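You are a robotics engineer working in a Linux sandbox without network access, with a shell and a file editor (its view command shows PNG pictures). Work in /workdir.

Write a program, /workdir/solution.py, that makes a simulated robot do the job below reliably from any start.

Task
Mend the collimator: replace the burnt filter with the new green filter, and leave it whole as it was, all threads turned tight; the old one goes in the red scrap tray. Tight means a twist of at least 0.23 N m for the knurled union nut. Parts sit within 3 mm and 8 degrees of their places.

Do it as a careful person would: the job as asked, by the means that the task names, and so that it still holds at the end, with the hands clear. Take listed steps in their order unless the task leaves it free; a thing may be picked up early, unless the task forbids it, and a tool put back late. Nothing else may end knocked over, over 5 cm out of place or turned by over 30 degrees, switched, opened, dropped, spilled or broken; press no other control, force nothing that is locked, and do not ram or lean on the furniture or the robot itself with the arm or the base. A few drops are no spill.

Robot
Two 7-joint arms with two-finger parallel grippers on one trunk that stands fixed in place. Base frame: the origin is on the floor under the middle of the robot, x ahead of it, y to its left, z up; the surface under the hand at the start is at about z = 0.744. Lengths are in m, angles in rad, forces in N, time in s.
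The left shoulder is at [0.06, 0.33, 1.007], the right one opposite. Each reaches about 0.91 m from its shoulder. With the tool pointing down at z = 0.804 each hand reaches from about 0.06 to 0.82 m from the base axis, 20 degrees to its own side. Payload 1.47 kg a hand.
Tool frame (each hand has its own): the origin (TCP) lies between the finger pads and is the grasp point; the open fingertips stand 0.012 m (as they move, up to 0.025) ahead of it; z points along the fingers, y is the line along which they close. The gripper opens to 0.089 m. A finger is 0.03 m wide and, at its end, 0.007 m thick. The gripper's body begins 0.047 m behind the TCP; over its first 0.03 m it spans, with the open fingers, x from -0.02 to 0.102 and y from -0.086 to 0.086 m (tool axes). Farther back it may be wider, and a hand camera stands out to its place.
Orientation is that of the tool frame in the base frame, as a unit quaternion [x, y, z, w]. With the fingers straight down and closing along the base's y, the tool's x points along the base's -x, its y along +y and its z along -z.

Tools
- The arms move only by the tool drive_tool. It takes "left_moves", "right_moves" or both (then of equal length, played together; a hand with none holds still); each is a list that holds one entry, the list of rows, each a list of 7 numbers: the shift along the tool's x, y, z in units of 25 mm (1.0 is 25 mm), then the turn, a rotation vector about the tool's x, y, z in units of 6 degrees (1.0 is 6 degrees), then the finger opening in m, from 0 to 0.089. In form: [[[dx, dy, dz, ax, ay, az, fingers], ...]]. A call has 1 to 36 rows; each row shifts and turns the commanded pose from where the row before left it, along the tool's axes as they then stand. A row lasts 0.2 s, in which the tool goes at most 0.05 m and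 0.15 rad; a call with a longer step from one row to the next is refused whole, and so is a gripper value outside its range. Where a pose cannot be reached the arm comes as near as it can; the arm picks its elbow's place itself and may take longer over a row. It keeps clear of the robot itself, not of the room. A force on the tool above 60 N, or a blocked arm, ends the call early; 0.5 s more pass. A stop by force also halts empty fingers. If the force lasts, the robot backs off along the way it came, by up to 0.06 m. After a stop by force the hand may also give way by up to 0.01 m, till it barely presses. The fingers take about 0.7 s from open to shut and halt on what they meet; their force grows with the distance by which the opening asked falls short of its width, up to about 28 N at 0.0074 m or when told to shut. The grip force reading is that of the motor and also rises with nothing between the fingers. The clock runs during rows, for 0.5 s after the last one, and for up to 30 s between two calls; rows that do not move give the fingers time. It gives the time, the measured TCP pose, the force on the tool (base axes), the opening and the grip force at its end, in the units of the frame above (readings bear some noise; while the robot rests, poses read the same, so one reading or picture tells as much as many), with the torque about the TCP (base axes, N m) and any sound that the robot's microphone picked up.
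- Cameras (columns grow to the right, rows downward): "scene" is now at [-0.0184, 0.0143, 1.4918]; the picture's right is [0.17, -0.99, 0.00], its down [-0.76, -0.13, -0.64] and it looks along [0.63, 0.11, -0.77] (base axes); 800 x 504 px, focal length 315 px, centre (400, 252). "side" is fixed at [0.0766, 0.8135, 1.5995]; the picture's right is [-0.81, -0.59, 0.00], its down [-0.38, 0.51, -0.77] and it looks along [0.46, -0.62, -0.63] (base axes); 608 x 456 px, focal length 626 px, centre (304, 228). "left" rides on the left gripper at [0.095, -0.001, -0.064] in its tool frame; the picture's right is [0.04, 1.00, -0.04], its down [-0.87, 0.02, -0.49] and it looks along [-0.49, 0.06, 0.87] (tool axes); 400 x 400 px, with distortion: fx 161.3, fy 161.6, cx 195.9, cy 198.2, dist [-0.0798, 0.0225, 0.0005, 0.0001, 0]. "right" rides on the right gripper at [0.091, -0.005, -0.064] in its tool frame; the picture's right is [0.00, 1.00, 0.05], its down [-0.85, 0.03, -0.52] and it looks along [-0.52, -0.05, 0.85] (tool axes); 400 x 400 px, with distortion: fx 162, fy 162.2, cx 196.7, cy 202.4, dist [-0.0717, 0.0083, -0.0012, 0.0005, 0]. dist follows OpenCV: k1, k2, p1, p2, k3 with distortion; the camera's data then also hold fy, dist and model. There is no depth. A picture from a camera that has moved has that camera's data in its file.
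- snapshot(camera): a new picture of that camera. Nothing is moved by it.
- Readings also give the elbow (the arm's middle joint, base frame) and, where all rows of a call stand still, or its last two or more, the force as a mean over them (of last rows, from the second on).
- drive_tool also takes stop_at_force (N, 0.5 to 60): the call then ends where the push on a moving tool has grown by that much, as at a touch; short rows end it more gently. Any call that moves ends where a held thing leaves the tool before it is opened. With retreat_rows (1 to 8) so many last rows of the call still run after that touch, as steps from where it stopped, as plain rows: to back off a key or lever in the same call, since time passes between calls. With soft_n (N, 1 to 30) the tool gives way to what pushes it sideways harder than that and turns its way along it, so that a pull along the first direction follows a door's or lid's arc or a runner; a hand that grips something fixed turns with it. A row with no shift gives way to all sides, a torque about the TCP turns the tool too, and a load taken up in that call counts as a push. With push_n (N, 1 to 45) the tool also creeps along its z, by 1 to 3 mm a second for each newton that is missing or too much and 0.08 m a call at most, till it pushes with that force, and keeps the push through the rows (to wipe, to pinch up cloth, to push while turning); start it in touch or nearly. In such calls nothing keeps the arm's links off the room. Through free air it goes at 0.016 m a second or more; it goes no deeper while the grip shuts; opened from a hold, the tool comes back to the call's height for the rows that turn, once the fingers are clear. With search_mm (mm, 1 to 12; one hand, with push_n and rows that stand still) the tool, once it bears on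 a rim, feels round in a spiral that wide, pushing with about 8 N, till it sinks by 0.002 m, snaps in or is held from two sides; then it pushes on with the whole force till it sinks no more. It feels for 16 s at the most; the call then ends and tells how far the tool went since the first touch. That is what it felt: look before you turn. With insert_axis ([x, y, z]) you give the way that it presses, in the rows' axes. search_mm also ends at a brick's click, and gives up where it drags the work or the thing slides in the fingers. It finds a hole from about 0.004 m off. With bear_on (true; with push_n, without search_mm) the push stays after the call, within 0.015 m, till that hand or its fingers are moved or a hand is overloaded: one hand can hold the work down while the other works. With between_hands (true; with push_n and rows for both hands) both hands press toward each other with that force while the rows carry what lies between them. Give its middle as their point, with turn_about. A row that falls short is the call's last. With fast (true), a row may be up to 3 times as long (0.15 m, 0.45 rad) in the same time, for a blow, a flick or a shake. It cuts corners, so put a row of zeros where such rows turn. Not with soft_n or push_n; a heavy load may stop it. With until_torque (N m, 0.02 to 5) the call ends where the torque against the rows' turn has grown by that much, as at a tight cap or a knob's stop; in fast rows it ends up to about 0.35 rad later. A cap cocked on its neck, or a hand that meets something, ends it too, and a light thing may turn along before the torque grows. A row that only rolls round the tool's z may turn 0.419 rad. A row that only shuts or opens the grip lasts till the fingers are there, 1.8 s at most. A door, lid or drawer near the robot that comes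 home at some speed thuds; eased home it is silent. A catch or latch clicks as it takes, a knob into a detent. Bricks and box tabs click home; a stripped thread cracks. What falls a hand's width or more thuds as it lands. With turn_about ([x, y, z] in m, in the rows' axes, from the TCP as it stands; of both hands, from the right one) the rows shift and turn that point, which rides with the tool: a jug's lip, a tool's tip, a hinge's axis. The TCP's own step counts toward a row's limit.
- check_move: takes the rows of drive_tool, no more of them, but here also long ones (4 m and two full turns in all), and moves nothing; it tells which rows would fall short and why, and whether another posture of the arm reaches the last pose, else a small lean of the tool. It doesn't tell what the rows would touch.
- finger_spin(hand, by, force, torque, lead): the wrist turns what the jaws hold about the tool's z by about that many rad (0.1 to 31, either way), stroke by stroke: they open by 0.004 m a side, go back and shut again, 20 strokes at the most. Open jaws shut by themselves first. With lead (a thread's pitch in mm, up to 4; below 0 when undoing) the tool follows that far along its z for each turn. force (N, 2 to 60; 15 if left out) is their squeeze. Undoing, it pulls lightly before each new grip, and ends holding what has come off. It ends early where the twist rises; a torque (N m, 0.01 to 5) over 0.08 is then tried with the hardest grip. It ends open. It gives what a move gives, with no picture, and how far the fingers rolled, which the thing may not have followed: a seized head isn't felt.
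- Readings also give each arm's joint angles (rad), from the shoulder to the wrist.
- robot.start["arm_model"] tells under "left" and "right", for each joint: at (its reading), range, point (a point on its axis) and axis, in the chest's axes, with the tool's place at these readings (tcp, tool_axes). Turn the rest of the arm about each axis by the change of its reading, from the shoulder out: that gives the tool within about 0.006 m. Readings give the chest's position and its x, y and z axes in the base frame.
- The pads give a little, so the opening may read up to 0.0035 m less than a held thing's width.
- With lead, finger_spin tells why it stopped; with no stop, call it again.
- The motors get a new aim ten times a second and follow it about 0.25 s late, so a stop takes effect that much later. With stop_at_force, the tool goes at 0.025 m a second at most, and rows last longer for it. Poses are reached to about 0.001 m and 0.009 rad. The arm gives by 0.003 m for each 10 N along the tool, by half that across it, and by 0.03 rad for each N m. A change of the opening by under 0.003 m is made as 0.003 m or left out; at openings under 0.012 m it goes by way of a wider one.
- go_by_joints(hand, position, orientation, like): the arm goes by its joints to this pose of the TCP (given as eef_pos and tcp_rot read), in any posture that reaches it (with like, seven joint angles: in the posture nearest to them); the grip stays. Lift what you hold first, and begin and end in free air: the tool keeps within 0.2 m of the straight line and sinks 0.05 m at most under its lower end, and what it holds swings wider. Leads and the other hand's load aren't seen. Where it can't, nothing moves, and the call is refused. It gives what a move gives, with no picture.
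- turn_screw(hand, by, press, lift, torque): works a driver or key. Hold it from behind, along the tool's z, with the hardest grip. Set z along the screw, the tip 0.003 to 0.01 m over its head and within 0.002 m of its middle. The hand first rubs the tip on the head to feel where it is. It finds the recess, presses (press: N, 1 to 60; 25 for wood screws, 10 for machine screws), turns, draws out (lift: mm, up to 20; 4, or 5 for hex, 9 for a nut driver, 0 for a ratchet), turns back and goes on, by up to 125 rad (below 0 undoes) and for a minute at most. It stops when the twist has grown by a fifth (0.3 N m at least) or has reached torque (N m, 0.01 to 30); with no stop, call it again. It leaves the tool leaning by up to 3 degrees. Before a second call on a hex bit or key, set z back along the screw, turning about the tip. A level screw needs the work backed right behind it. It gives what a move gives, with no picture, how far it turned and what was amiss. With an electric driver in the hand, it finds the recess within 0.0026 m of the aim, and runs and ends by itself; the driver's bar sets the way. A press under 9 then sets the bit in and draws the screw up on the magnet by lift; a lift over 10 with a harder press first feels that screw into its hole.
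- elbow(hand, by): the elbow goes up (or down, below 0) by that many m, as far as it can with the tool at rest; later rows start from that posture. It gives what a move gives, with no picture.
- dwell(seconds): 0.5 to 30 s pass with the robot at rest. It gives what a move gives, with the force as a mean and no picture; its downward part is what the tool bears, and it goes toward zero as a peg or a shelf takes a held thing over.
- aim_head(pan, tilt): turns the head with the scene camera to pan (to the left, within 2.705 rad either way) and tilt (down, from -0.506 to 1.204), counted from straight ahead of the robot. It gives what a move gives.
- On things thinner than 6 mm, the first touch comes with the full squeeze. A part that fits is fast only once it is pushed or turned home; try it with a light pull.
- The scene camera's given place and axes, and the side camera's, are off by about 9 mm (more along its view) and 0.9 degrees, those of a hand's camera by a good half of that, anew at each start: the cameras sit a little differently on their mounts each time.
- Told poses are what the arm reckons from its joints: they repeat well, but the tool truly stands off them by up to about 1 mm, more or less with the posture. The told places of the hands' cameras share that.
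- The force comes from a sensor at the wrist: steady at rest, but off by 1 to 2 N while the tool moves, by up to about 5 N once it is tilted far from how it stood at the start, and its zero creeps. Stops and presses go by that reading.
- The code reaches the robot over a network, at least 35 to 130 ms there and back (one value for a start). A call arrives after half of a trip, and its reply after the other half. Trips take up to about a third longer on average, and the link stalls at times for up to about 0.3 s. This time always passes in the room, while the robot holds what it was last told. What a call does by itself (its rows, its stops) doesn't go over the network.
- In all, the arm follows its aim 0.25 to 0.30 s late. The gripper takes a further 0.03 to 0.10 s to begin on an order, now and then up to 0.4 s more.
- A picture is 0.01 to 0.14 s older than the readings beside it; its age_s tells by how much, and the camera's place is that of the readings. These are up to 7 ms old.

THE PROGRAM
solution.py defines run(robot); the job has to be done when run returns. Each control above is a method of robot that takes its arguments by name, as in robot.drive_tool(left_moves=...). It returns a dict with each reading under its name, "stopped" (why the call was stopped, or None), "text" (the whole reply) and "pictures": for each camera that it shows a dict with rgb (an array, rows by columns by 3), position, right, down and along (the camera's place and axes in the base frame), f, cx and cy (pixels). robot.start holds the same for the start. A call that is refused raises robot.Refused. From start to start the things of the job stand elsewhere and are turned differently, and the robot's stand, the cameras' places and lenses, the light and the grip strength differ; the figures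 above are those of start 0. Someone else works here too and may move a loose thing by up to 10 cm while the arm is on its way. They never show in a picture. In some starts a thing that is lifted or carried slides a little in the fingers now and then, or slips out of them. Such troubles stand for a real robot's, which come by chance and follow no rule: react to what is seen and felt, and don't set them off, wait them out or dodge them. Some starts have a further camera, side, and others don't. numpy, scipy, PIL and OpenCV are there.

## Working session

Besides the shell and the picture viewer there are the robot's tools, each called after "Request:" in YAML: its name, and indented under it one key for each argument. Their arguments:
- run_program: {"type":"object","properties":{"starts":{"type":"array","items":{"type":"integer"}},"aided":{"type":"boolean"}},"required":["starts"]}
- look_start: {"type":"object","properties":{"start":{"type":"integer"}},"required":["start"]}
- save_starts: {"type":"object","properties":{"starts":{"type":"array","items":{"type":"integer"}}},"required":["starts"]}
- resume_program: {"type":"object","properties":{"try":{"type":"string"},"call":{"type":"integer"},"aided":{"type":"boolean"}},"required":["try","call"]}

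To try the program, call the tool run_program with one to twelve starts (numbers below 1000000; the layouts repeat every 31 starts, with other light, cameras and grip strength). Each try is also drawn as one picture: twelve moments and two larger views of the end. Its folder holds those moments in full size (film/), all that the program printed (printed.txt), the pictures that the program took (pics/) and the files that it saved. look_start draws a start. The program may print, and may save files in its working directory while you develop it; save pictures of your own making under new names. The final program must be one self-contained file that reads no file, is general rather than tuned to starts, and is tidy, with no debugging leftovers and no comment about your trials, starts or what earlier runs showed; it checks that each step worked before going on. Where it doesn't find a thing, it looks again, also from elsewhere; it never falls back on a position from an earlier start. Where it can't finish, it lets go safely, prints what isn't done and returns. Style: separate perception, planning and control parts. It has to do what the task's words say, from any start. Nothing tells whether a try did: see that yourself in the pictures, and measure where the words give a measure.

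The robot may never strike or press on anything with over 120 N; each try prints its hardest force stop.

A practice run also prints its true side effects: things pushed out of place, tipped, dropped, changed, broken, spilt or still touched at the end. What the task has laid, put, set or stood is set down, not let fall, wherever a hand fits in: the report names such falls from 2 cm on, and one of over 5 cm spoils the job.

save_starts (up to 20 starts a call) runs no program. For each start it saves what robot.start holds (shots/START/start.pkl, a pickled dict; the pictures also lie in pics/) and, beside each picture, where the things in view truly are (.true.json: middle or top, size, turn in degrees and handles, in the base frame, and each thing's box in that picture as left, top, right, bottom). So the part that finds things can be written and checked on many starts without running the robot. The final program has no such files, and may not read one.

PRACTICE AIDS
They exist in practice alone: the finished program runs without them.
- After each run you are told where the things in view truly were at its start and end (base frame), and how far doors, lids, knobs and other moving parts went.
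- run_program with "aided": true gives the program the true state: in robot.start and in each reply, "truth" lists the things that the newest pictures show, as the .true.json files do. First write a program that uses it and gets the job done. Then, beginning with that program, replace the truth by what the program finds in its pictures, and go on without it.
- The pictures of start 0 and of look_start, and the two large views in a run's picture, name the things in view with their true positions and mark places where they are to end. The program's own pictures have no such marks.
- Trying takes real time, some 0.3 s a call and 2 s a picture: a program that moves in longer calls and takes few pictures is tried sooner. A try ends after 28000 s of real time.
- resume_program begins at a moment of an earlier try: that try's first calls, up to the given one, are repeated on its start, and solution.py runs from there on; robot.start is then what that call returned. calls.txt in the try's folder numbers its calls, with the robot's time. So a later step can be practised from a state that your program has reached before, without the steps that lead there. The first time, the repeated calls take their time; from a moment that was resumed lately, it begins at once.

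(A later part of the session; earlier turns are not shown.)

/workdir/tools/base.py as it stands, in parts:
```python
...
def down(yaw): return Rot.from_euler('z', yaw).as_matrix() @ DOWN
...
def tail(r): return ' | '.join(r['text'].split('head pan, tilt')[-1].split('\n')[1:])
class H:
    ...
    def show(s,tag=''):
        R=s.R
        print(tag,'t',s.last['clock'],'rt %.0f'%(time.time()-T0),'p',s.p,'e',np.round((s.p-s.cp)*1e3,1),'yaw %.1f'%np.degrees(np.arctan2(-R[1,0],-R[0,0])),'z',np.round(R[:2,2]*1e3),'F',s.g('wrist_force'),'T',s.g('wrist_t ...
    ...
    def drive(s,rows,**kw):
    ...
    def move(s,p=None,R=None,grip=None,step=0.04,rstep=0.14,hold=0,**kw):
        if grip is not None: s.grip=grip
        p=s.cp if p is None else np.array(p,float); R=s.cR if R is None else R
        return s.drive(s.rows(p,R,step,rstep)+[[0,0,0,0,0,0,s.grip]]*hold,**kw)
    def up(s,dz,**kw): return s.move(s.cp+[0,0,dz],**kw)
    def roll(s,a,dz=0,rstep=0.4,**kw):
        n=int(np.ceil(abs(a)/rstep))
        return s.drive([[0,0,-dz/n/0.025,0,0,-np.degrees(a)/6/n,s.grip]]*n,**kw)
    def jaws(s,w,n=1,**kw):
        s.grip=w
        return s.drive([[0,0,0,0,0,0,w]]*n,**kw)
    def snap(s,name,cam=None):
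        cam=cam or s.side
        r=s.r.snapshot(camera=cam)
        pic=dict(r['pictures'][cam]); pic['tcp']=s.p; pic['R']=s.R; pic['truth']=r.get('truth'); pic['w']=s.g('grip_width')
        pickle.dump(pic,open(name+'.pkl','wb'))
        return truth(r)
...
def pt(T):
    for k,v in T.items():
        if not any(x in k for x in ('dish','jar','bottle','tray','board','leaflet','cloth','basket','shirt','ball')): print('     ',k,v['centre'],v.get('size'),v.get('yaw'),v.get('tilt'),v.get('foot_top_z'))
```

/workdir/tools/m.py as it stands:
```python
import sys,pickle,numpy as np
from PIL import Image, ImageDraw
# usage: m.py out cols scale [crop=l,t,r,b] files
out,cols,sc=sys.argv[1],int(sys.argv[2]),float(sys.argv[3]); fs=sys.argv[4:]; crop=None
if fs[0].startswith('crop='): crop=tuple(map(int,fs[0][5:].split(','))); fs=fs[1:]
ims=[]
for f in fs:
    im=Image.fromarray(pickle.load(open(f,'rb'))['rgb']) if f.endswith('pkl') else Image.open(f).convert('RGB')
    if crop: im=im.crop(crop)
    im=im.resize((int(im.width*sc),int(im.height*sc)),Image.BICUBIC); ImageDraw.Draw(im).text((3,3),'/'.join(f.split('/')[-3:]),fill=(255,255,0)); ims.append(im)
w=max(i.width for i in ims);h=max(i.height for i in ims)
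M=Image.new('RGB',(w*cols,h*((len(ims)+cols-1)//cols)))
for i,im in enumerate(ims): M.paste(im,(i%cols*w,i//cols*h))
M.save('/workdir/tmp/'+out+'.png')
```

Request:
resume_program:
  try: "runs/005_start7"
  call: 51
  aided: true

```text
start 7: the program ran to its end; ended at 154 s after 73 calls; force stops 0; side effects: none; picture: runs/006_start7/film.png
truly, at the start (base frame, m): collimator service stand middle [0.597, 0.017, 0.769], turned -88.0 degrees; green filter middle [0.623, 0.21, 0.764], turned -78.0 degrees; brass collimator tube middle [0.597, 0.017, 0.84], turned -88.0 degrees; knurled union nut middle [0.597, 0.017, 0.803], turned -88.0 degrees; red scrap tray top [0.646, -0.148, 0.753], turned 97.0 degrees; crystallising dish middle [0.516, -0.103, 0.764], turned -131.0 degrees; reagent jar middle [0.502, -0.296, 0.803], turned -116.0 degrees; red scrap tray middle [0.646, -0.148, 0.763], turned -83.0 degrees; lab bottle middle [0.555, 0.412, 0.82], turned 119.0 degrees; service board middle [0.64, 0.166, 0.753], turned -89.0 degrees
truly, at the end (base frame, m): collimator service stand middle [0.597, 0.017, 0.769], turned -88.0 degrees; green filter middle [0.623, 0.21, 0.764], turned -78.0 degrees; blue pinhole disc middle [0.69, 0.209, 0.764], turned -88.0 degrees; brass collimator tube middle [0.601, 0.118, 0.787], turned -89.0 degrees; knurled union nut middle [0.69, 0.12, 0.779], turned 139.0 degrees; burnt filter middle [0.64, -0.154, 0.761], turned 89.0 degrees; red scrap tray top [0.647, -0.148, 0.753], turned 97.0 degrees; service board middle [0.64, 0.166, 0.753], turned -89.0 degrees; lab bottle middle [0.555, 0.412, 0.82], turned 119.0 degrees; laundry basket middle [0.783, 0.412, 0.798], turned -176.0 degrees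; blue lab t-shirt middle [0.805, 0.422, 0.797], its own corners (two of the hem, then the upper outer ends) [[0.789, 0.515, 0.757], [0.824, 0.413, 0.755], [0.669, 0.492, 0.765], [0.859, 0.496, 0.754]], the middle of its top edge [0.781, 0.309, 0.758], 12% lying open; reagent jar middle [0.502, -0.296, 0.803], turned -116.0 degrees; crystallising dish middle [0.516, -0.103, 0.764], turned -131.0 degrees; red scrap tray middle [0.647, -0.148, 0.763], turned -83.0 degrees; collimator leaflet middle [0.888, -0.058, 0.882], turned -82.0 degrees; lint-free cloth middle [0.716, -0.524, 0.86], its own corners [[0.816, -0.58, 0.86], [0.773, -0.429, 0.861], [0.622, -0.469, 0.862], [0.664, -0.62, 0.86]], 100% lying open
t 138.4 rt 281 p [0.5963 0.017  0.8647] e [-0.7  0.2 -1.3] yaw 90.0 z [ 0. -0.] F [-0.2  0.2 -0.1] T [-0.02 -0.03  0.  ] w 0.026 ff 27.4 q [-0.489 -1.236] 
      collimator service stand [0.597, 0.017, 0.769] [0.121, 0.111, 0.039] -88.0 0 [0.749, 0.788]
      green filter [0.623, 0.21, 0.764] [0.026, 0.026, 0.015] -78.0 0 [0.757, 0.772]
      brass collimator tube [0.601, 0.118, 0.787] [0.026, 0.026, 0.061] -89.0 0 [0.757, 0.817]
      knurled union nut [0.69, 0.12, 0.779] [0.045, 0.045, 0.046] 139.0 0 [0.757, 0.802]
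      burnt filter [0.597, 0.016, 0.842] [0.026, 0.026, 0.015] -88.0 0 [0.834, 0.849]
put t 142.8 rt 291 p [ 0.6321 -0.1074  0.8025] e [-13.9  40.6   0. ] yaw 89.8 z [ 10. -13.] F [ 0.   0.3 -0.2] T [-0.04  0.01 -0.01] w 0.0265 ff 27.7 q [-0.229 -0.991] stopped in row 5 (left hand): the force on the tool changed by as much as was asked; the c
      collimator service stand [0.597, 0.017, 0.769] [0.121, 0.111, 0.039] -88.0 0 [0.749, 0.788]
      green filter [0.623, 0.21, 0.764] [0.026, 0.026, 0.015] -78.0 0 [0.757, 0.772]
      blue pinhole disc [0.69, 0.209, 0.764] [0.026, 0.026, 0.015] -88.0 0 [0.757, 0.772]
      brass collimator tube [0.601, 0.118, 0.787] [0.026, 0.026, 0.061] -89.0 0 [0.757, 0.817]
      knurled union nut [0.69, 0.12, 0.779] [0.045, 0.045, 0.046] 139.0 0 [0.757, 0.802]
      burnt filter [0.64, -0.154, 0.761] [0.026, 0.026, 0.015] 89.0 180 [0.753, 0.768]
      collimator service stand [0.597, 0.017, 0.769] [0.121, 0.111, 0.039] -88.0 0 [0.749, 0.788]
      green filter [0.623, 0.21, 0.764] [0.026, 0.026, 0.015] -78.0 0 [0.757, 0.772]
      blue pinhole disc [0.69, 0.209, 0.764] [0.026, 0.026, 0.015] -88.0 0 [0.757, 0.772]
      brass collimator tube [0.601, 0.118, 0.787] [0.026, 0.026, 0.061] -89.0 0 [0.757, 0.817]
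      knurled union nut [0.69, 0.12, 0.779] [0.045, 0.045, 0.046] 139.0 0 [0.757, 0.802]
      burnt filter [0.64, -0.154, 0.761] [0.026, 0.026, 0.015] 89.0 180 [0.753, 0.768]
      collimator service stand [0.597, 0.017, 0.769] [0.121, 0.111, 0.039] -88.0 0 [0.749, 0.788]
      green filter [0.623, 0.21, 0.764] [0.026, 0.026, 0.015] -78.0 0 [0.757, 0.772]
      blue pinhole disc [0.69, 0.209, 0.764] [0.026, 0.026, 0.015] -88.0 0 [0.757, 0.772]
      brass collimator tube [0.601, 0.118, 0.787] [0.026, 0.026, 0.061] -89.0 0 [0.757, 0.817]
      knurled union nut [0.69, 0.12, 0.779] [0.045, 0.045, 0.046] 139.0 0 [0.757, 0.802]
      burnt filter [0.64, -0.154, 0.761] [0.026, 0.026, 0.015] 89.0 180 [0.753, 0.768]
```

```bash
cd /workdir; D=$(ls -d runs/* | tail -1); awk '!s[$0]++' $D/printed.txt | head -c 5000; cd $D;  python3 ../../tools/m.py a 4 3 crop=110,140,270,310 tc.pkl th.pkl ba.pkl bb.pkl bh.pkl fa.pkl fb.pkl fh.pkl sa.pkl sb.pkl ga.pkl bg.pkl
```

```text
 t 76.8 rt 188 p [0.5976 0.0164 0.9398] e [ 0.  -0.2 -0.3] yaw 90.0 z [-1.  1.] F [ 0.2 -0.1 -0.8] T [0.04 0.03 0.  ] w 0.0437 ff 28.2 q [-0.565 -1.229] 
put t 81.8 rt 197 p [0.6898 0.1195 0.8048] e [-0.2 -0.5  0. ] yaw 90.2 z [-3. -0.] F [ 0.5 -0.4  0.2] T [0.02 0.04 0.  ] w 0.0437 ff 28.0 q [-0.49  -1.463] stopped in row 6 (left hand): the force on the tool changed by as much as was asked; the c
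      collimator service stand [0.597, 0.017, 0.769] [0.121, 0.111, 0.039] -88.0 0 [0.749, 0.788]
      green filter [0.623, 0.21, 0.764] [0.026, 0.026, 0.015] -78.0 0 [0.757, 0.772]
      blue pinhole disc [0.597, 0.016, 0.805] [0.026, 0.026, 0.015] -88.0 0 [0.797, 0.813]
      brass collimator tube [0.597, 0.016, 0.84] [0.026, 0.026, 0.061] -88.0 0 [0.809, 0.87]
      knurled union nut [0.69, 0.12, 0.779] [0.045, 0.045, 0.046] 139.0 0 [0.757, 0.802]
      burnt filter [0.597, 0.017, 0.793] [0.026, 0.026, 0.015] -88.0 0 [0.785, 0.8]
tube t 94.4 rt 214 p [0.5969 0.0171 0.8541] e [-0.1  0.3 -0.9] yaw 90.2 z [ 0. -3.] F [ 0.1 -0.4 -0.1] T [0.07 0.01 0.  ] w 0.0129 ff 27.8 q [-0.492 -1.246] 
 t 97.2 rt 220 p [0.597  0.0167 0.9037] e [ 0.  -0.1 -1.3] yaw 90.0 z [ 0. -3.] F [ 0.1 -0.2 -1. ] T [ 0.03  0.   -0.01] w 0.0129 ff 27.9 q [-0.538 -1.236] 
      blue pinhole disc [0.598, 0.016, 0.805] [0.026, 0.026, 0.015] -88.0 0 [0.798, 0.813]
      brass collimator tube [0.598, 0.016, 0.889] [0.026, 0.026, 0.061] -89.0 0 [0.859, 0.92]
      burnt filter [0.597, 0.017, 0.793] [0.026, 0.026, 0.015] -88.0 0 [0.785, 0.801]
put t 102.7 rt 229 p [0.5999 0.1194 0.8015] e [-0.1 -0.6  0. ] yaw 90.0 z [ 0. -3.] F [ 0.2 -0.1  0.2] T [ 0.03  0.   -0.01] w 0.0129 ff 28.0 q [-0.504 -1.447] stopped in row 7 (left hand): the force on the tool changed by as much as was asked; the c
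      brass collimator tube [0.601, 0.118, 0.787] [0.026, 0.026, 0.061] -89.0 0 [0.757, 0.817]
blue t 111.5 rt 241 p [0.5967 0.016  0.8266] e [-0.3 -0.8 -1.4] yaw 90.0 z [-1.  4.] F [ 0.  -0.2  0.2] T [0.03 0.01 0.  ] w 0.026 ff 28.2 q [-0.468 -1.248] 
 t 115.4 rt 248 p [0.5964 0.0167 0.9077] e [-0.6 -0.1 -0.3] yaw 90.0 z [-1.  4.] F [-0.4  0.  -0.2] T [-0.01 -0.05  0.  ] w 0.026 ff 27.8 q [-0.482 -1.21 ] 
      blue pinhole disc [0.597, 0.017, 0.886] [0.026, 0.026, 0.015] -88.0 0 [0.878, 0.894]
put t 121.8 rt 260 p [0.6894 0.2086 0.7857] e [-0.6 -1.4  0. ] yaw 90.0 z [-1.  1.] F [0.  0.1 0.3] T [ 0.    0.01 -0.01] w 0.026 ff 27.4 q [-0.485 -1.618] stopped in row 7 (left hand): the force on the tool changed by as much as was asked; the c
      blue pinhole disc [0.69, 0.209, 0.764] [0.026, 0.026, 0.015] -88.0 0 [0.757, 0.772]
burnt t 135.4 rt 275 p [0.5965 0.0173 0.8152] e [-0.5  0.5 -0.8] yaw 90.0 z [ 0. -0.] F [0.  0.4 0.1] T [-0.05  0.01  0.  ] w 0.026 ff 28.0 q [-0.449 -1.251] 
 t 138.4 rt 281 p [0.5963 0.017  0.8647] e [-0.7  0.2 -1.3] yaw 90.0 z [ 0. -0.] F [-0.2  0.2 -0.1] T [-0.02 -0.03  0.  ] w 0.026 ff 27.4 q [-0.489 -1.236] 
      burnt filter [0.597, 0.016, 0.842] [0.026, 0.026, 0.015] -88.0 0 [0.834, 0.849]
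put t 142.8 rt 291 p [ 0.6321 -0.1074  0.8025] e [-13.9  40.6   0. ] yaw 89.8 z [ 10. -13.] F [ 0.   0.3 -0.2] T [-0.04  0.01 -0.01] w 0.0265 ff 27.7 q [-0.229 -0.991] stopped in row 5 (left hand): the force on the tool changed by as much as was asked; the c
      burnt filter [0.64, -0.154, 0.761] [0.026, 0.026, 0.015] 89.0 180 [0.753, 0.768]
```

View /workdir/tmp/a.png

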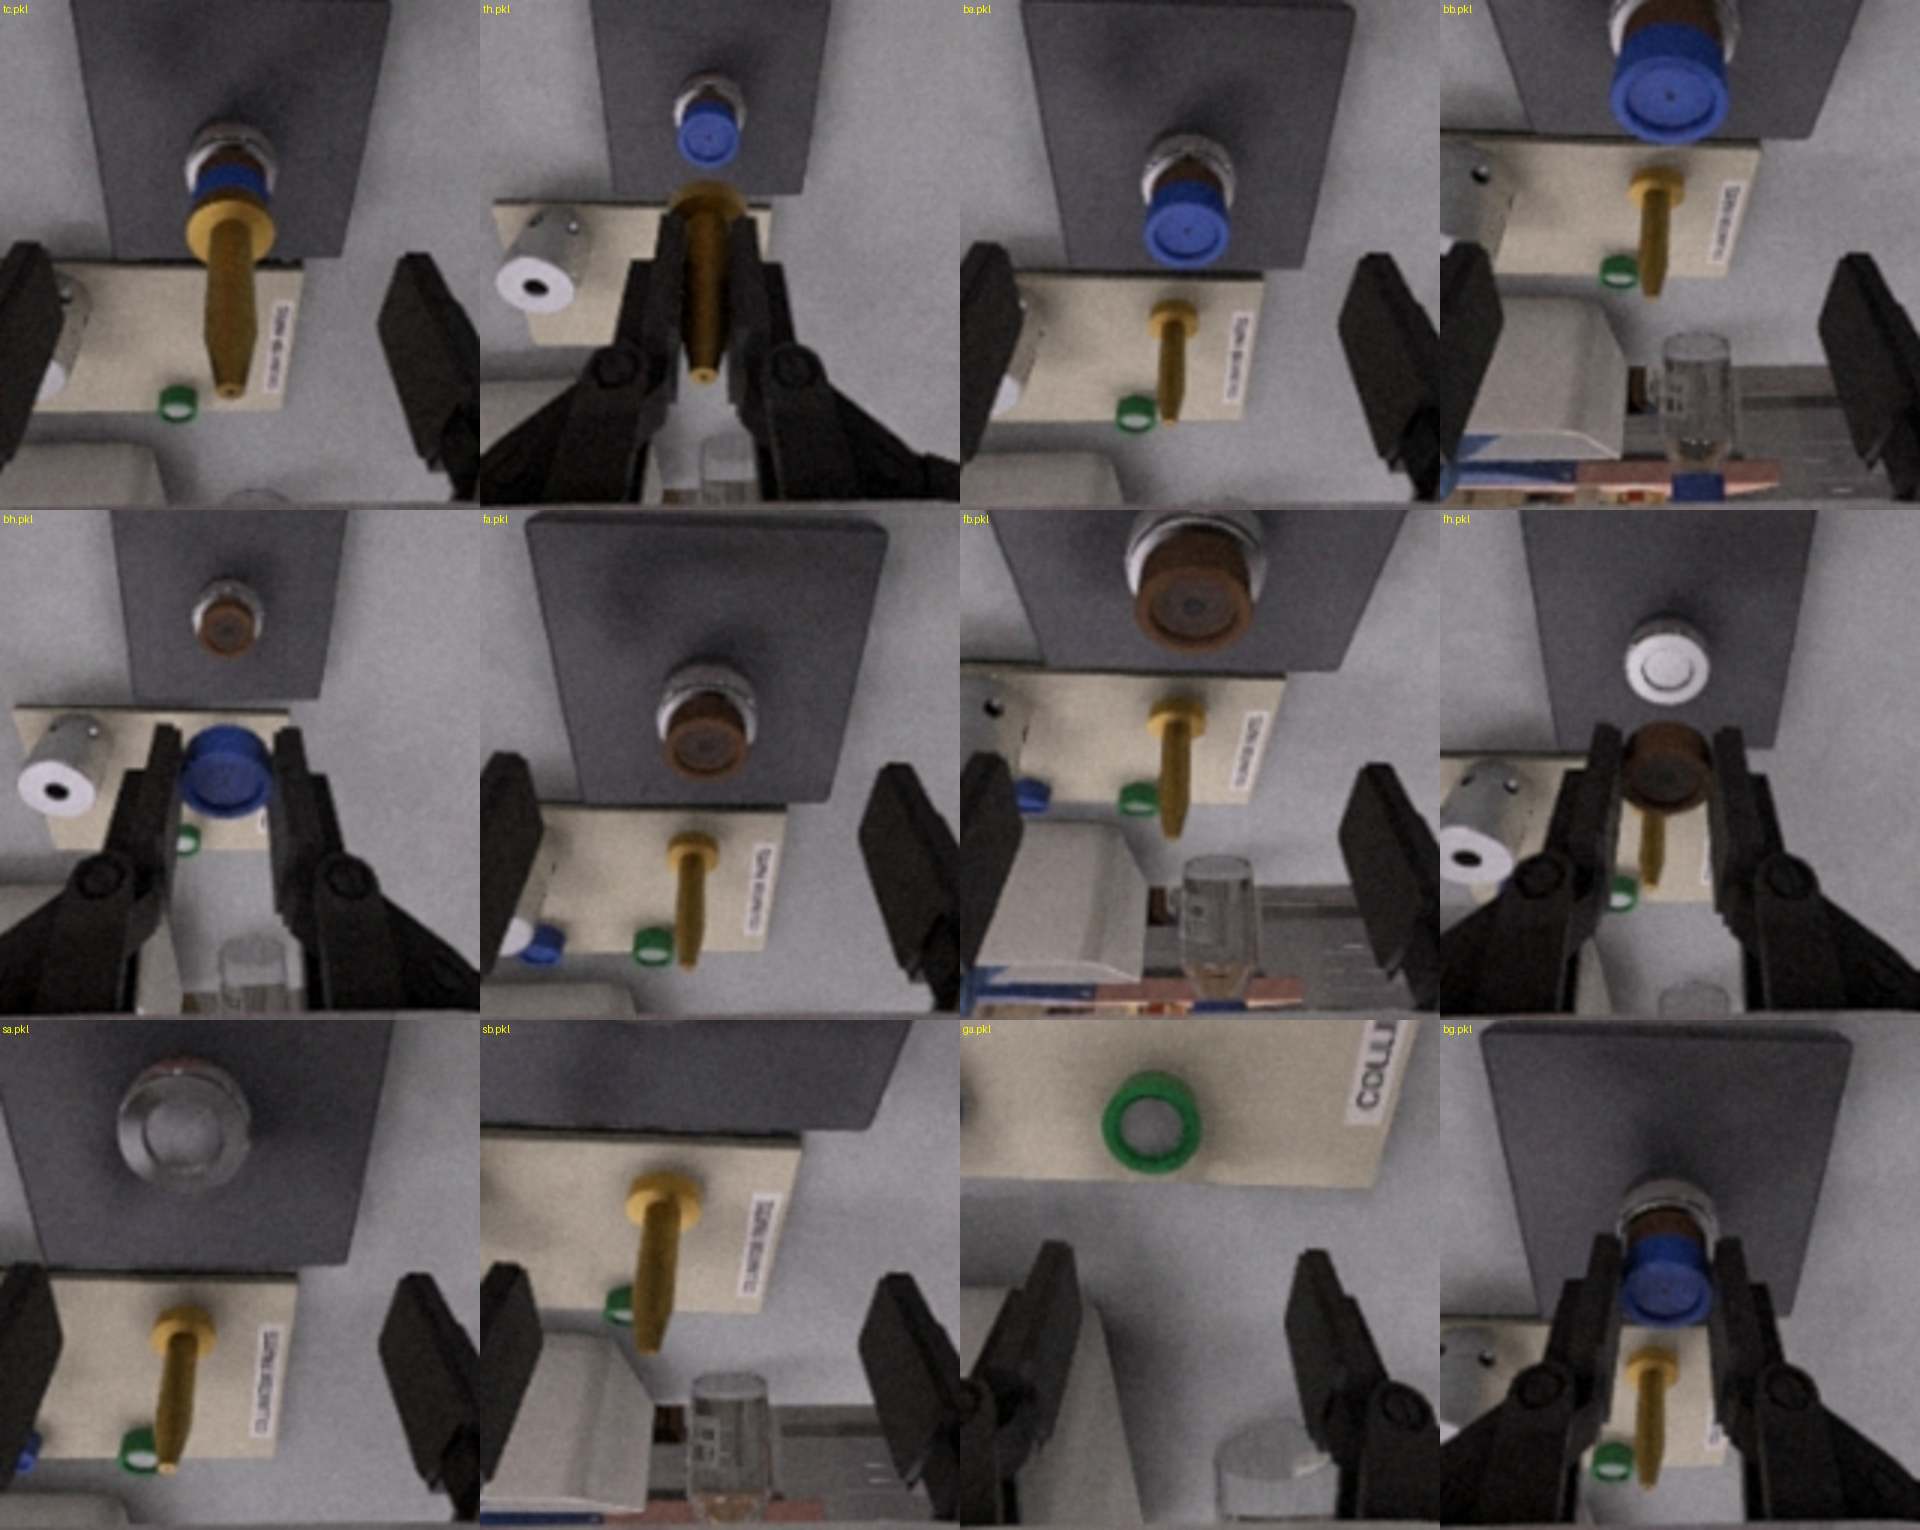

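View /workdir/runs/006_start7/film.png

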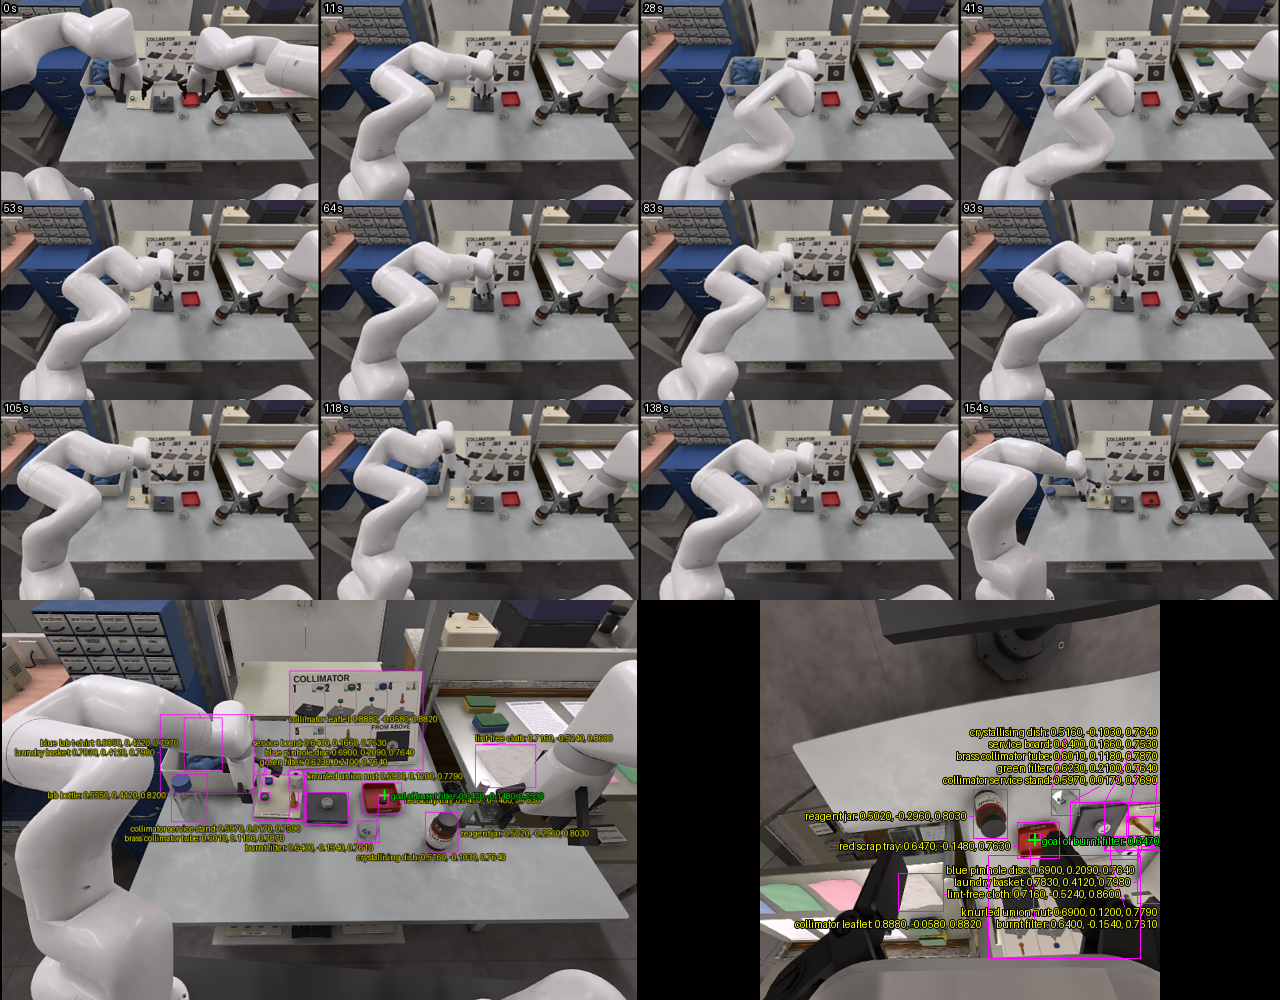

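```bash
cd /workdir/runs/006_start7; python3 - <<'E'
import pickle,numpy as np
from PIL import Image
def proj(c,p):
    d=np.array(p)-c['position']; z=d@c['along']
    return c['cx']+c['f']*(d@c['right'])/z, c['cy']+c['f']*(d@c['down'])/z
M=Image.new('RGB',(1600,720))
for i,n in enumerate(['ts','bs','ss','bgs']):
    c=pickle.load(open(n+'.pkl','rb')); u,v=proj(c,[0.597,0.017,0.81])
    M.paste(Image.fromarray(c['rgb']).crop((int(u-50),int(v-110),int(u+50),int(v+70))).resize((400,720),Image.LANCZOS),(i*400,0))
M.save('/workdir/tmp/b.png'); print(c['position'],c['f'])
E
grep -n "" calls.txt | sed -n 98,112p
```

```text
[ 0.4981 -0.6385  1.3954] 626.4
98:98 129.1 s drive_tool
99:99 129.2 s snapshot
100:100 131.2 s drive_tool
101:101 131.2 s snapshot
102:102 131.3 s snapshot
103:103 132.7 s drive_tool
104:104 133.6 s drive_tool
105:105 135.4 s drive_tool
106:106 135.5 s snapshot
107:107 138.4 s drive_tool
108:108 138.4 s snapshot
109:109 140.1 s drive_tool
110:110 141.3 s drive_tool
111:111 142.8 s drive_tool
112:112 143.8 s drive_tool
```

View /workdir/tmp/b.png

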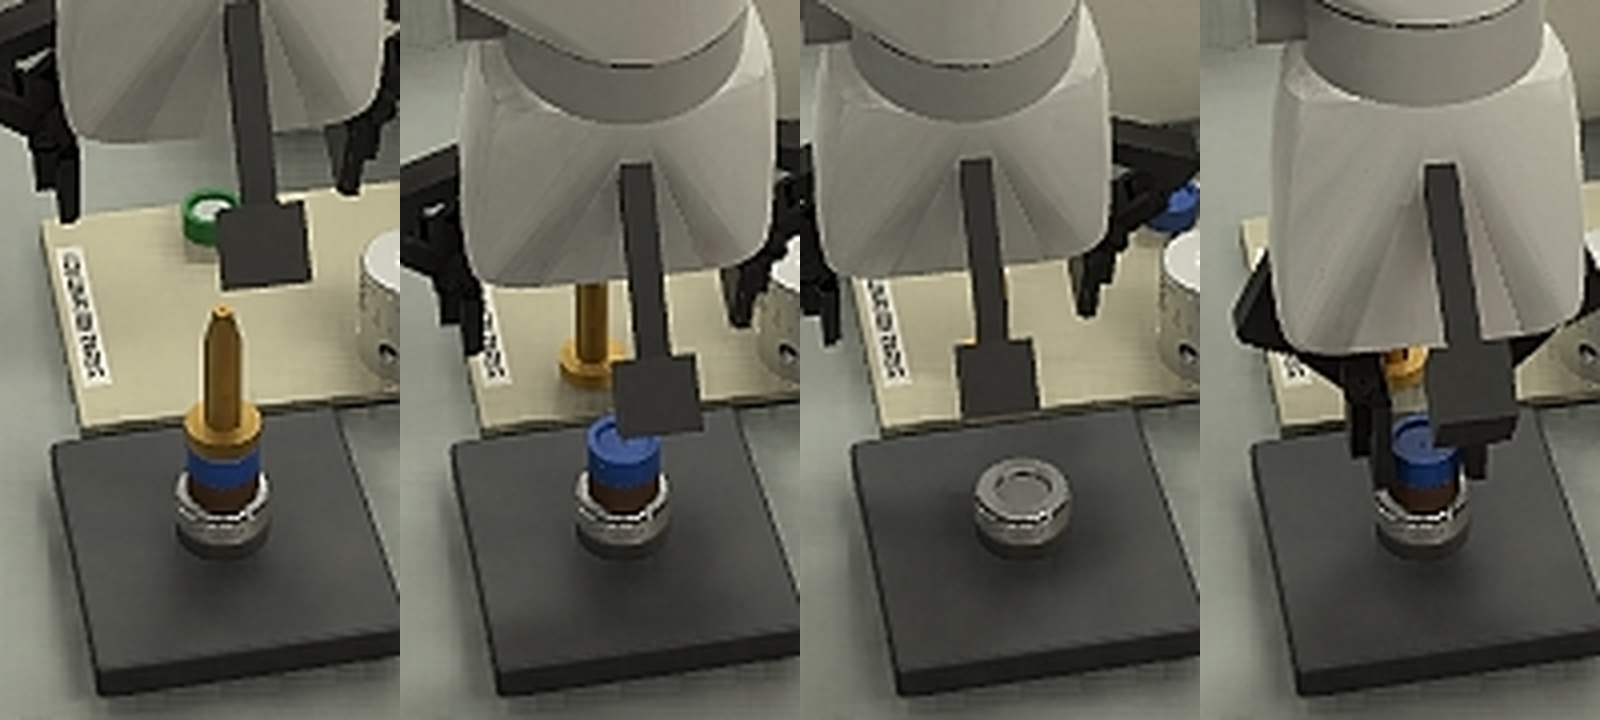

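Request:
save_starts:
  starts: [31,36,38,58,62,67,69,89,1000,2000]

```text
shots/31: start.pkl, pics/000_scene.true.json, pics/000_right.true.json, pics/000_left.true.json, pics/000_side.true.json
shots/36: start.pkl, pics/000_scene.true.json, pics/000_right.true.json, pics/000_left.true.json, pics/000_side.true.json
shots/38: start.pkl, pics/000_scene.true.json, pics/000_right.true.json, pics/000_left.true.json, pics/000_side.true.json
shots/58: start.pkl, pics/000_scene.true.json, pics/000_right.true.json, pics/000_left.true.json, pics/000_side.true.json
shots/62: start.pkl, pics/000_scene.true.json, pics/000_right.true.json, pics/000_left.true.json, pics/000_side.true.json
shots/67: start.pkl, pics/000_scene.true.json, pics/000_right.true.json, pics/000_left.true.json, pics/000_side.true.json
shots/69: start.pkl, pics/000_scene.true.json, pics/000_right.true.json, pics/000_left.true.json, pics/000_side.true.json
shots/89: start.pkl, pics/000_scene.true.json, pics/000_right.true.json, pics/000_left.true.json, pics/000_side.true.json
shots/1000: start.pkl, pics/000_scene.true.json, pics/000_right.true.json, pics/000_left.true.json, pics/000_side.true.json
shots/2000: start.pkl, pics/000_scene.true.json, pics/000_right.true.json, pics/000_left.true.json, pics/000_side.true.json
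```

```bash
cd /workdir; python3 - <<'E'
import json,glob,pickle
for s in [0,31,62,5,36,67,7,38,69,27,58,89,8,1000,16,2000]:
    T={}
    for f in sorted(glob.glob(f'shots/{s}/pics/*.true.json')):
        for t in json.load(open(f))['things']:
            if 'centre' in t: T[t['name']]=t
    st=pickle.load(open(f'shots/{s}/start.pkl','rb'))
    g=T['green filter'];n=T['knurled union nut']
    print(s,st['left_eef_pos'],g['centre'],g['tilt'],n['centre'],n['size'][0],n['yaw'],T['crystallising dish']['centre'][:2],list(st['pictures'])[3:],st['pictures']['left']['f'])
E
cat > tools/e5.py <<'E'
def settle(L,p,tol=0.0002):
    p=np.array(p,float)
    for i in range(4):
        e=p-L.p
        if np.linalg.norm(e[:2])<tol: break
        L.move(L.cp+e); print('    settle',np.round((L.p-p)*1e3,1))
def run(robot):
    L=H(robot,'left'); R=H(robot,'right'); L.show()
    c=np.array([0.5966,0.0169]); zb=0.757
    Y=down(np.radians(150))
    def pick(x,y,z,w,wo):
        L.move([L.cp[0],L.cp[1],0.9]); L.move([x,y,0.9],down(np.radians(60)),grip=wo); L.move([x,y,z],step=0.03); L.jaws(w,1); L.show('g1'); L.jaws(wo)
        L.roll(np.pi/2); L.jaws(w,1); L.show('g2')
    pick(0.623,0.2105,zb+0.029,0.01,0.04)
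    L.up(0.085); L.move([c[0],c[1],L.cp[2]]); pt(L.snap('g0'))
    z0=0.785+0.029
    for dx in (0,0.001,0.0017,0.0025,-0.001,-0.0017,-0.0025):
        L.move([c[0]+dx,c[1],z0+0.007],step=0.02); settle(L,[c[0]+dx,c[1],z0+0.007]); L.show('above %g'%dx)
        L.up(-0.009,step=0.001,stop_at_force=4); L.show('  in'); L.up(0.008)
    L.move([c[0]+0.003,c[1],z0+0.005]); L.show('pre')
    L.drive([[0,0,0,0,0,0,L.grip]]*5,push_n=5,search_mm=5); L.show('search'); print(tail(L.last)); pt(L.snap('g1'))
    L.up(0.0); L.show('zero')
    L.cp=L.p; L.up(0.008); L.show('up')
    L.move([c[0],c[1],z0+0.007]); settle(L,[c[0],c[1],z0+0.007]); L.up(-0.009,step=0.001,stop_at_force=4); L.show('  in'); L.jaws(0.04); L.up(0.03); pt(L.snap('g2'))
    pick(0.69,0.209,zb+0.031,0.01,0.04); L.up(0.085); z0=0.7975+0.031
    L.move([c[0],c[1],L.cp[2]]); L.move([c[0],c[1],z0+0.025]); L.snap('b1'); L.move([c[0],c[1],z0+0.007]); settle(L,[c[0],c[1],z0+0.007]); L.up(-0.009,step=0.001,stop_at_force=4); L.show('  in'); L.jaws(0.04); L.up(0.03); pt(L.snap('b2'))
    pick(0.601,0.118,zb+0.045,0.0,0.03); L.up(0.08); z0=0.8095+0.045
    L.move([c[0],c[1],L.cp[2]]); L.snap('t1'); L.move([c[0],c[1],z0+0.007]); settle(L,[c[0],c[1],z0+0.007]); L.up(-0.009,step=0.001,stop_at_force=4); L.show('  in'); L.jaws(0.04); L.up(0.05); pt(L.snap('t2'))
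    pick(0.69,0.12,zb+0.048,0.03,0.058); L.up(0.125); z0=0.786+0.048
    L.move([c[0],c[1],L.cp[2]]); settle(L,[c[0],c[1],L.p[2]]); L.snap('n1'); L.move([L.cp[0],L.cp[1],z0-0.006],step=0.005,stop_at_force=4); L.show('  in'); pt(L.snap('n2'))
E
cat tools/base.py tools/e5.py > solution.py; tail -2 runs/006_start7/calls.txt
```

```text
0 [0.421, 0.1917, 1.0194] [0.467, 0.213, 0.756] 39 [0.588, 0.057, 0.799] 0.045 -86.0 [0.372, 0.02] ['side'] 161.3
31 [0.4499, 0.2857, 1.0089] [0.467, 0.213, 0.756] 39 [0.588, 0.057, 0.799] 0.045 -86.0 [0.372, 0.02] ['side'] 152.9
62 [0.4234, 0.1877, 1.0101] [0.467, 0.213, 0.756] 39 [0.588, 0.057, 0.799] 0.045 -86.0 [0.372, 0.02] ['side'] 183.1
5 [0.4318, 0.1665, 1.057] [0.724, 0.031, 0.753] 38 [0.701, -0.071, 0.794] 0.042 -103.0 [0.528, -0.078] ['side'] 159.8
36 [0.4494, 0.111, 0.9853] [0.724, 0.031, 0.753] 38 [0.701, -0.071, 0.794] 0.042 -103.0 [0.528, -0.078] ['side'] 206.8
67 [0.3796, 0.0978, 1.0681] [0.724, 0.031, 0.753] 38 [0.701, -0.071, 0.794] 0.042 -103.0 [0.528, -0.078] ['side'] 156.1
7 [0.3669, 0.1367, 1.0759] [0.623, 0.21, 0.764] 0 [0.597, 0.017, 0.803] 0.045 -88.0 [0.516, -0.103] ['side'] 144.9
38 [0.4261, 0.1808, 1.0343] [0.623, 0.21, 0.764] 0 [0.597, 0.017, 0.803] 0.045 -88.0 [0.516, -0.103] ['side'] 194.9
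69 [0.4043, 0.2251, 1.063] [0.623, 0.21, 0.764] 0 [0.597, 0.017, 0.803] 0.045 -88.0 [0.516, -0.103] ['side'] 162.2
27 [0.4091, 0.2161, 1.0484] [0.647, 0.168, 0.747] 0 [0.705, 0.019, 0.786] 0.045 -65.0 [0.455, -0.109] ['side'] 154.3
58 [0.4157, 0.2035, 1.0625] [0.647, 0.168, 0.747] 0 [0.705, 0.019, 0.786] 0.045 -65.0 [0.455, -0.109] ['side'] 151.6
89 [0.4238, 0.1863, 1.0451] [0.647, 0.168, 0.747] 0 [0.705, 0.019, 0.786] 0.045 -65.0 [0.455, -0.109] ['side'] 162.3
8 [0.3751, 0.1137, 1.0667] [0.54, 0.112, 0.757] 0 [0.648, -0.056, 0.795] 0.042 -89.0 [0.463, -0.054] ['side'] 143.3
1000 [0.4415, 0.1399, 0.9883] [0.54, 0.112, 0.757] 0 [0.648, -0.056, 0.795] 0.042 -89.0 [0.463, -0.054] ['side'] 153.9
16 [0.3988, 0.2346, 1.0395] [0.577, 0.164, 0.74] 16 [0.63, 0.076, 0.784] 0.043 -87.0 [0.488, 0.042] ['side'] 177.5
2000 [0.3882, 0.251, 1.0647] [0.578, 0.164, 0.74] 17 [0.631, 0.076, 0.784] 0.043 -87.0 [0.488, 0.042] ['side'] 147.4
123 154.2 s drive_tool
124 154.3 s snapshot
```

Request:
resume_program:
  try: "runs/006_start7"
  call: 123
  aided: true

```text
start 7: the program ran to its end; ended at 301 s after 124 calls; force stops 0; side effects: tube nut is still touched; picture: runs/008_start7/film.png
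truly, at the start (base frame, m): collimator service stand middle [0.597, 0.017, 0.769], turned -88.0 degrees; green filter middle [0.623, 0.21, 0.764], turned -78.0 degrees; brass collimator tube middle [0.597, 0.017, 0.84], turned -88.0 degrees; knurled union nut middle [0.597, 0.017, 0.803], turned -88.0 degrees; red scrap tray top [0.646, -0.148, 0.753], turned 97.0 degrees; crystallising dish middle [0.516, -0.103, 0.764], turned -131.0 degrees; reagent jar middle [0.502, -0.296, 0.803], turned -116.0 degrees; red scrap tray middle [0.646, -0.148, 0.763], turned -83.0 degrees; lab bottle middle [0.555, 0.412, 0.82], turned 119.0 degrees; service board middle [0.64, 0.166, 0.753], turned -89.0 degrees
truly, at the end (base frame, m): collimator service stand middle [0.597, 0.017, 0.769], turned -88.0 degrees; brass collimator tube middle [0.598, 0.017, 0.84], turned -87.0 degrees; knurled union nut middle [0.597, 0.017, 0.809], turned 141.0 degrees; burnt filter middle [0.636, -0.126, 0.761], turned 102.0 degrees; red scrap tray top [0.646, -0.148, 0.753], turned 97.0 degrees; crystallising dish middle [0.516, -0.103, 0.764], turned -131.0 degrees; service board middle [0.64, 0.166, 0.753], turned -89.0 degrees; red scrap tray middle [0.646, -0.148, 0.763], turned -83.0 degrees; collimator leaflet middle [0.888, -0.058, 0.882], turned -82.0 degrees; reagent jar middle [0.502, -0.296, 0.803], turned -116.0 degrees; lab bottle middle [0.555, 0.412, 0.82], turned 119.0 degrees; laundry basket middle [0.783, 0.412, 0.798], turned -176.0 degrees; lint-free cloth middle [0.716, -0.524, 0.86], its own corners [[0.816, -0.58, 0.86], [0.773, -0.429, 0.861], [0.622, -0.469, 0.862], [0.664, -0.62, 0.86]], 100% lying open
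79] [0.045, 0.045, 0.046] 139.0 0 [0.757, 0.802]
      burnt filter [0.636, -0.126, 0.761] [0.026, 0.026, 0.015] 102.0 180 [0.753, 0.768]
g1 t 263.8 rt 247 p [0.6004 0.1179 0.8015] e [-0.6 -0.1 -0.5] yaw 60.1 z [ 7. -5.] F [0.  0.2 0.2] T [-0.01  0.01 -0.01] w 0.0131 ff 27.2 q [-0.087 -1.763] 
g2 t 267.4 rt 251 p [0.6002 0.1183 0.8017] e [-0.8  0.3 -0.3] yaw 149.8 z [14. -2.] F [-0.2  0.   0. ] T [-0.03  0.01  0.  ] w 0.0131 ff 27.3 q [-0.38  -0.335] 
    settle [-1.   0.5 -0.6]
    settle [ 0.3 -0.4  0.1]
    settle [ 0.2 -0.5  0.2]
    settle [0.1 0.5 0. ]
  in t 276.9 rt 266 p [0.5972 0.017  0.8545] e [-0.4  0.2  0. ] yaw 149.7 z [14. -2.] F [0.  0.4 0. ] T [-0.05  0.   -0.01] w 0.0131 ff 28.1 q [-0.365 -0.143] stopped in row 10 (left hand): the force on the tool changed by as much as was asked; the 
      collimator service stand [0.597, 0.017, 0.769] [0.121, 0.111, 0.039] -88.0 0 [0.749, 0.788]
      green filter [0.598, 0.017, 0.793] [0.026, 0.026, 0.015] -78.0 0 [0.785, 0.8]
      blue pinhole disc [0.598, 0.017, 0.805] [0.026, 0.026, 0.015] -88.0 0 [0.797, 0.813]
      brass collimator tube [0.598, 0.017, 0.84] [0.026, 0.026, 0.061] -88.0 0 [0.809, 0.87]
      knurled union nut [0.69, 0.12, 0.779] [0.045, 0.045, 0.046] 139.0 0 [0.757, 0.802]
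      burnt filter [0.636, -0.126, 0.761] [0.026, 0.026, 0.015] 102.0 180 [0.753, 0.768]
g1 t 286.0 rt 276 p [0.6895 0.1201 0.8059] e [-0.5  0.1  0.9] yaw 60.1 z [10. -6.] F [ 0.3  0.4 -0.4] T [-0.04  0.01  0.  ] w 0.0437 ff 28.0 q [-0.093 -1.813] 
g2 t 289.6 rt 280 p [0.6894 0.1201 0.8058] e [-0.6  0.1  0.8] yaw 150.2 z [13. -7.] F [ 0.4 -0.1 -0.1] T [-0.03  0.04  0.  ] w 0.0444 ff 27.7 q [-0.386 -0.374] 
    settle [ 0.4 -0.2 -0.1]
    settle [ 0.4 -0.1 -0.2]
    settle [-0.6  1.2  0.7]
    settle [ 0.8 -0.3 -0.8]
  in t 300.9 rt 298 p [0.5969 0.0166 0.8354] e [-1.2  0.4  0. ] yaw 150.1 z [10. -3.] F [-0.4  0.2  0.3] T [-0.02  0.    0.  ] w 0.0444 ff 27.5 q [-0.374 -0.154] stopped in row 21 (left hand): the force on the tool changed by as much as was asked; the 
      collimator service stand [0.597, 0.017, 0.769] [0.121, 0.111, 0.039] -88.0 0 [0.749, 0.788]
      green filter [0.598, 0.017, 0.793] [0.026, 0.026, 0.015] -78.0 0 [0.785, 0.8]
      brass collimator tube [0.598, 0.017, 0.84] [0.026, 0.026, 0.061] -87.0 0 [0.809, 0.87]
      knurled union nut [0.597, 0.017, 0.809] [0.045, 0.045, 0.046] 141.0 0 [0.786, 0.832]
      burnt filter [0.636, -0.126, 0.761] [0.026, 0.026, 0.015] 102.0 180 [0.753, 0.768]
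```

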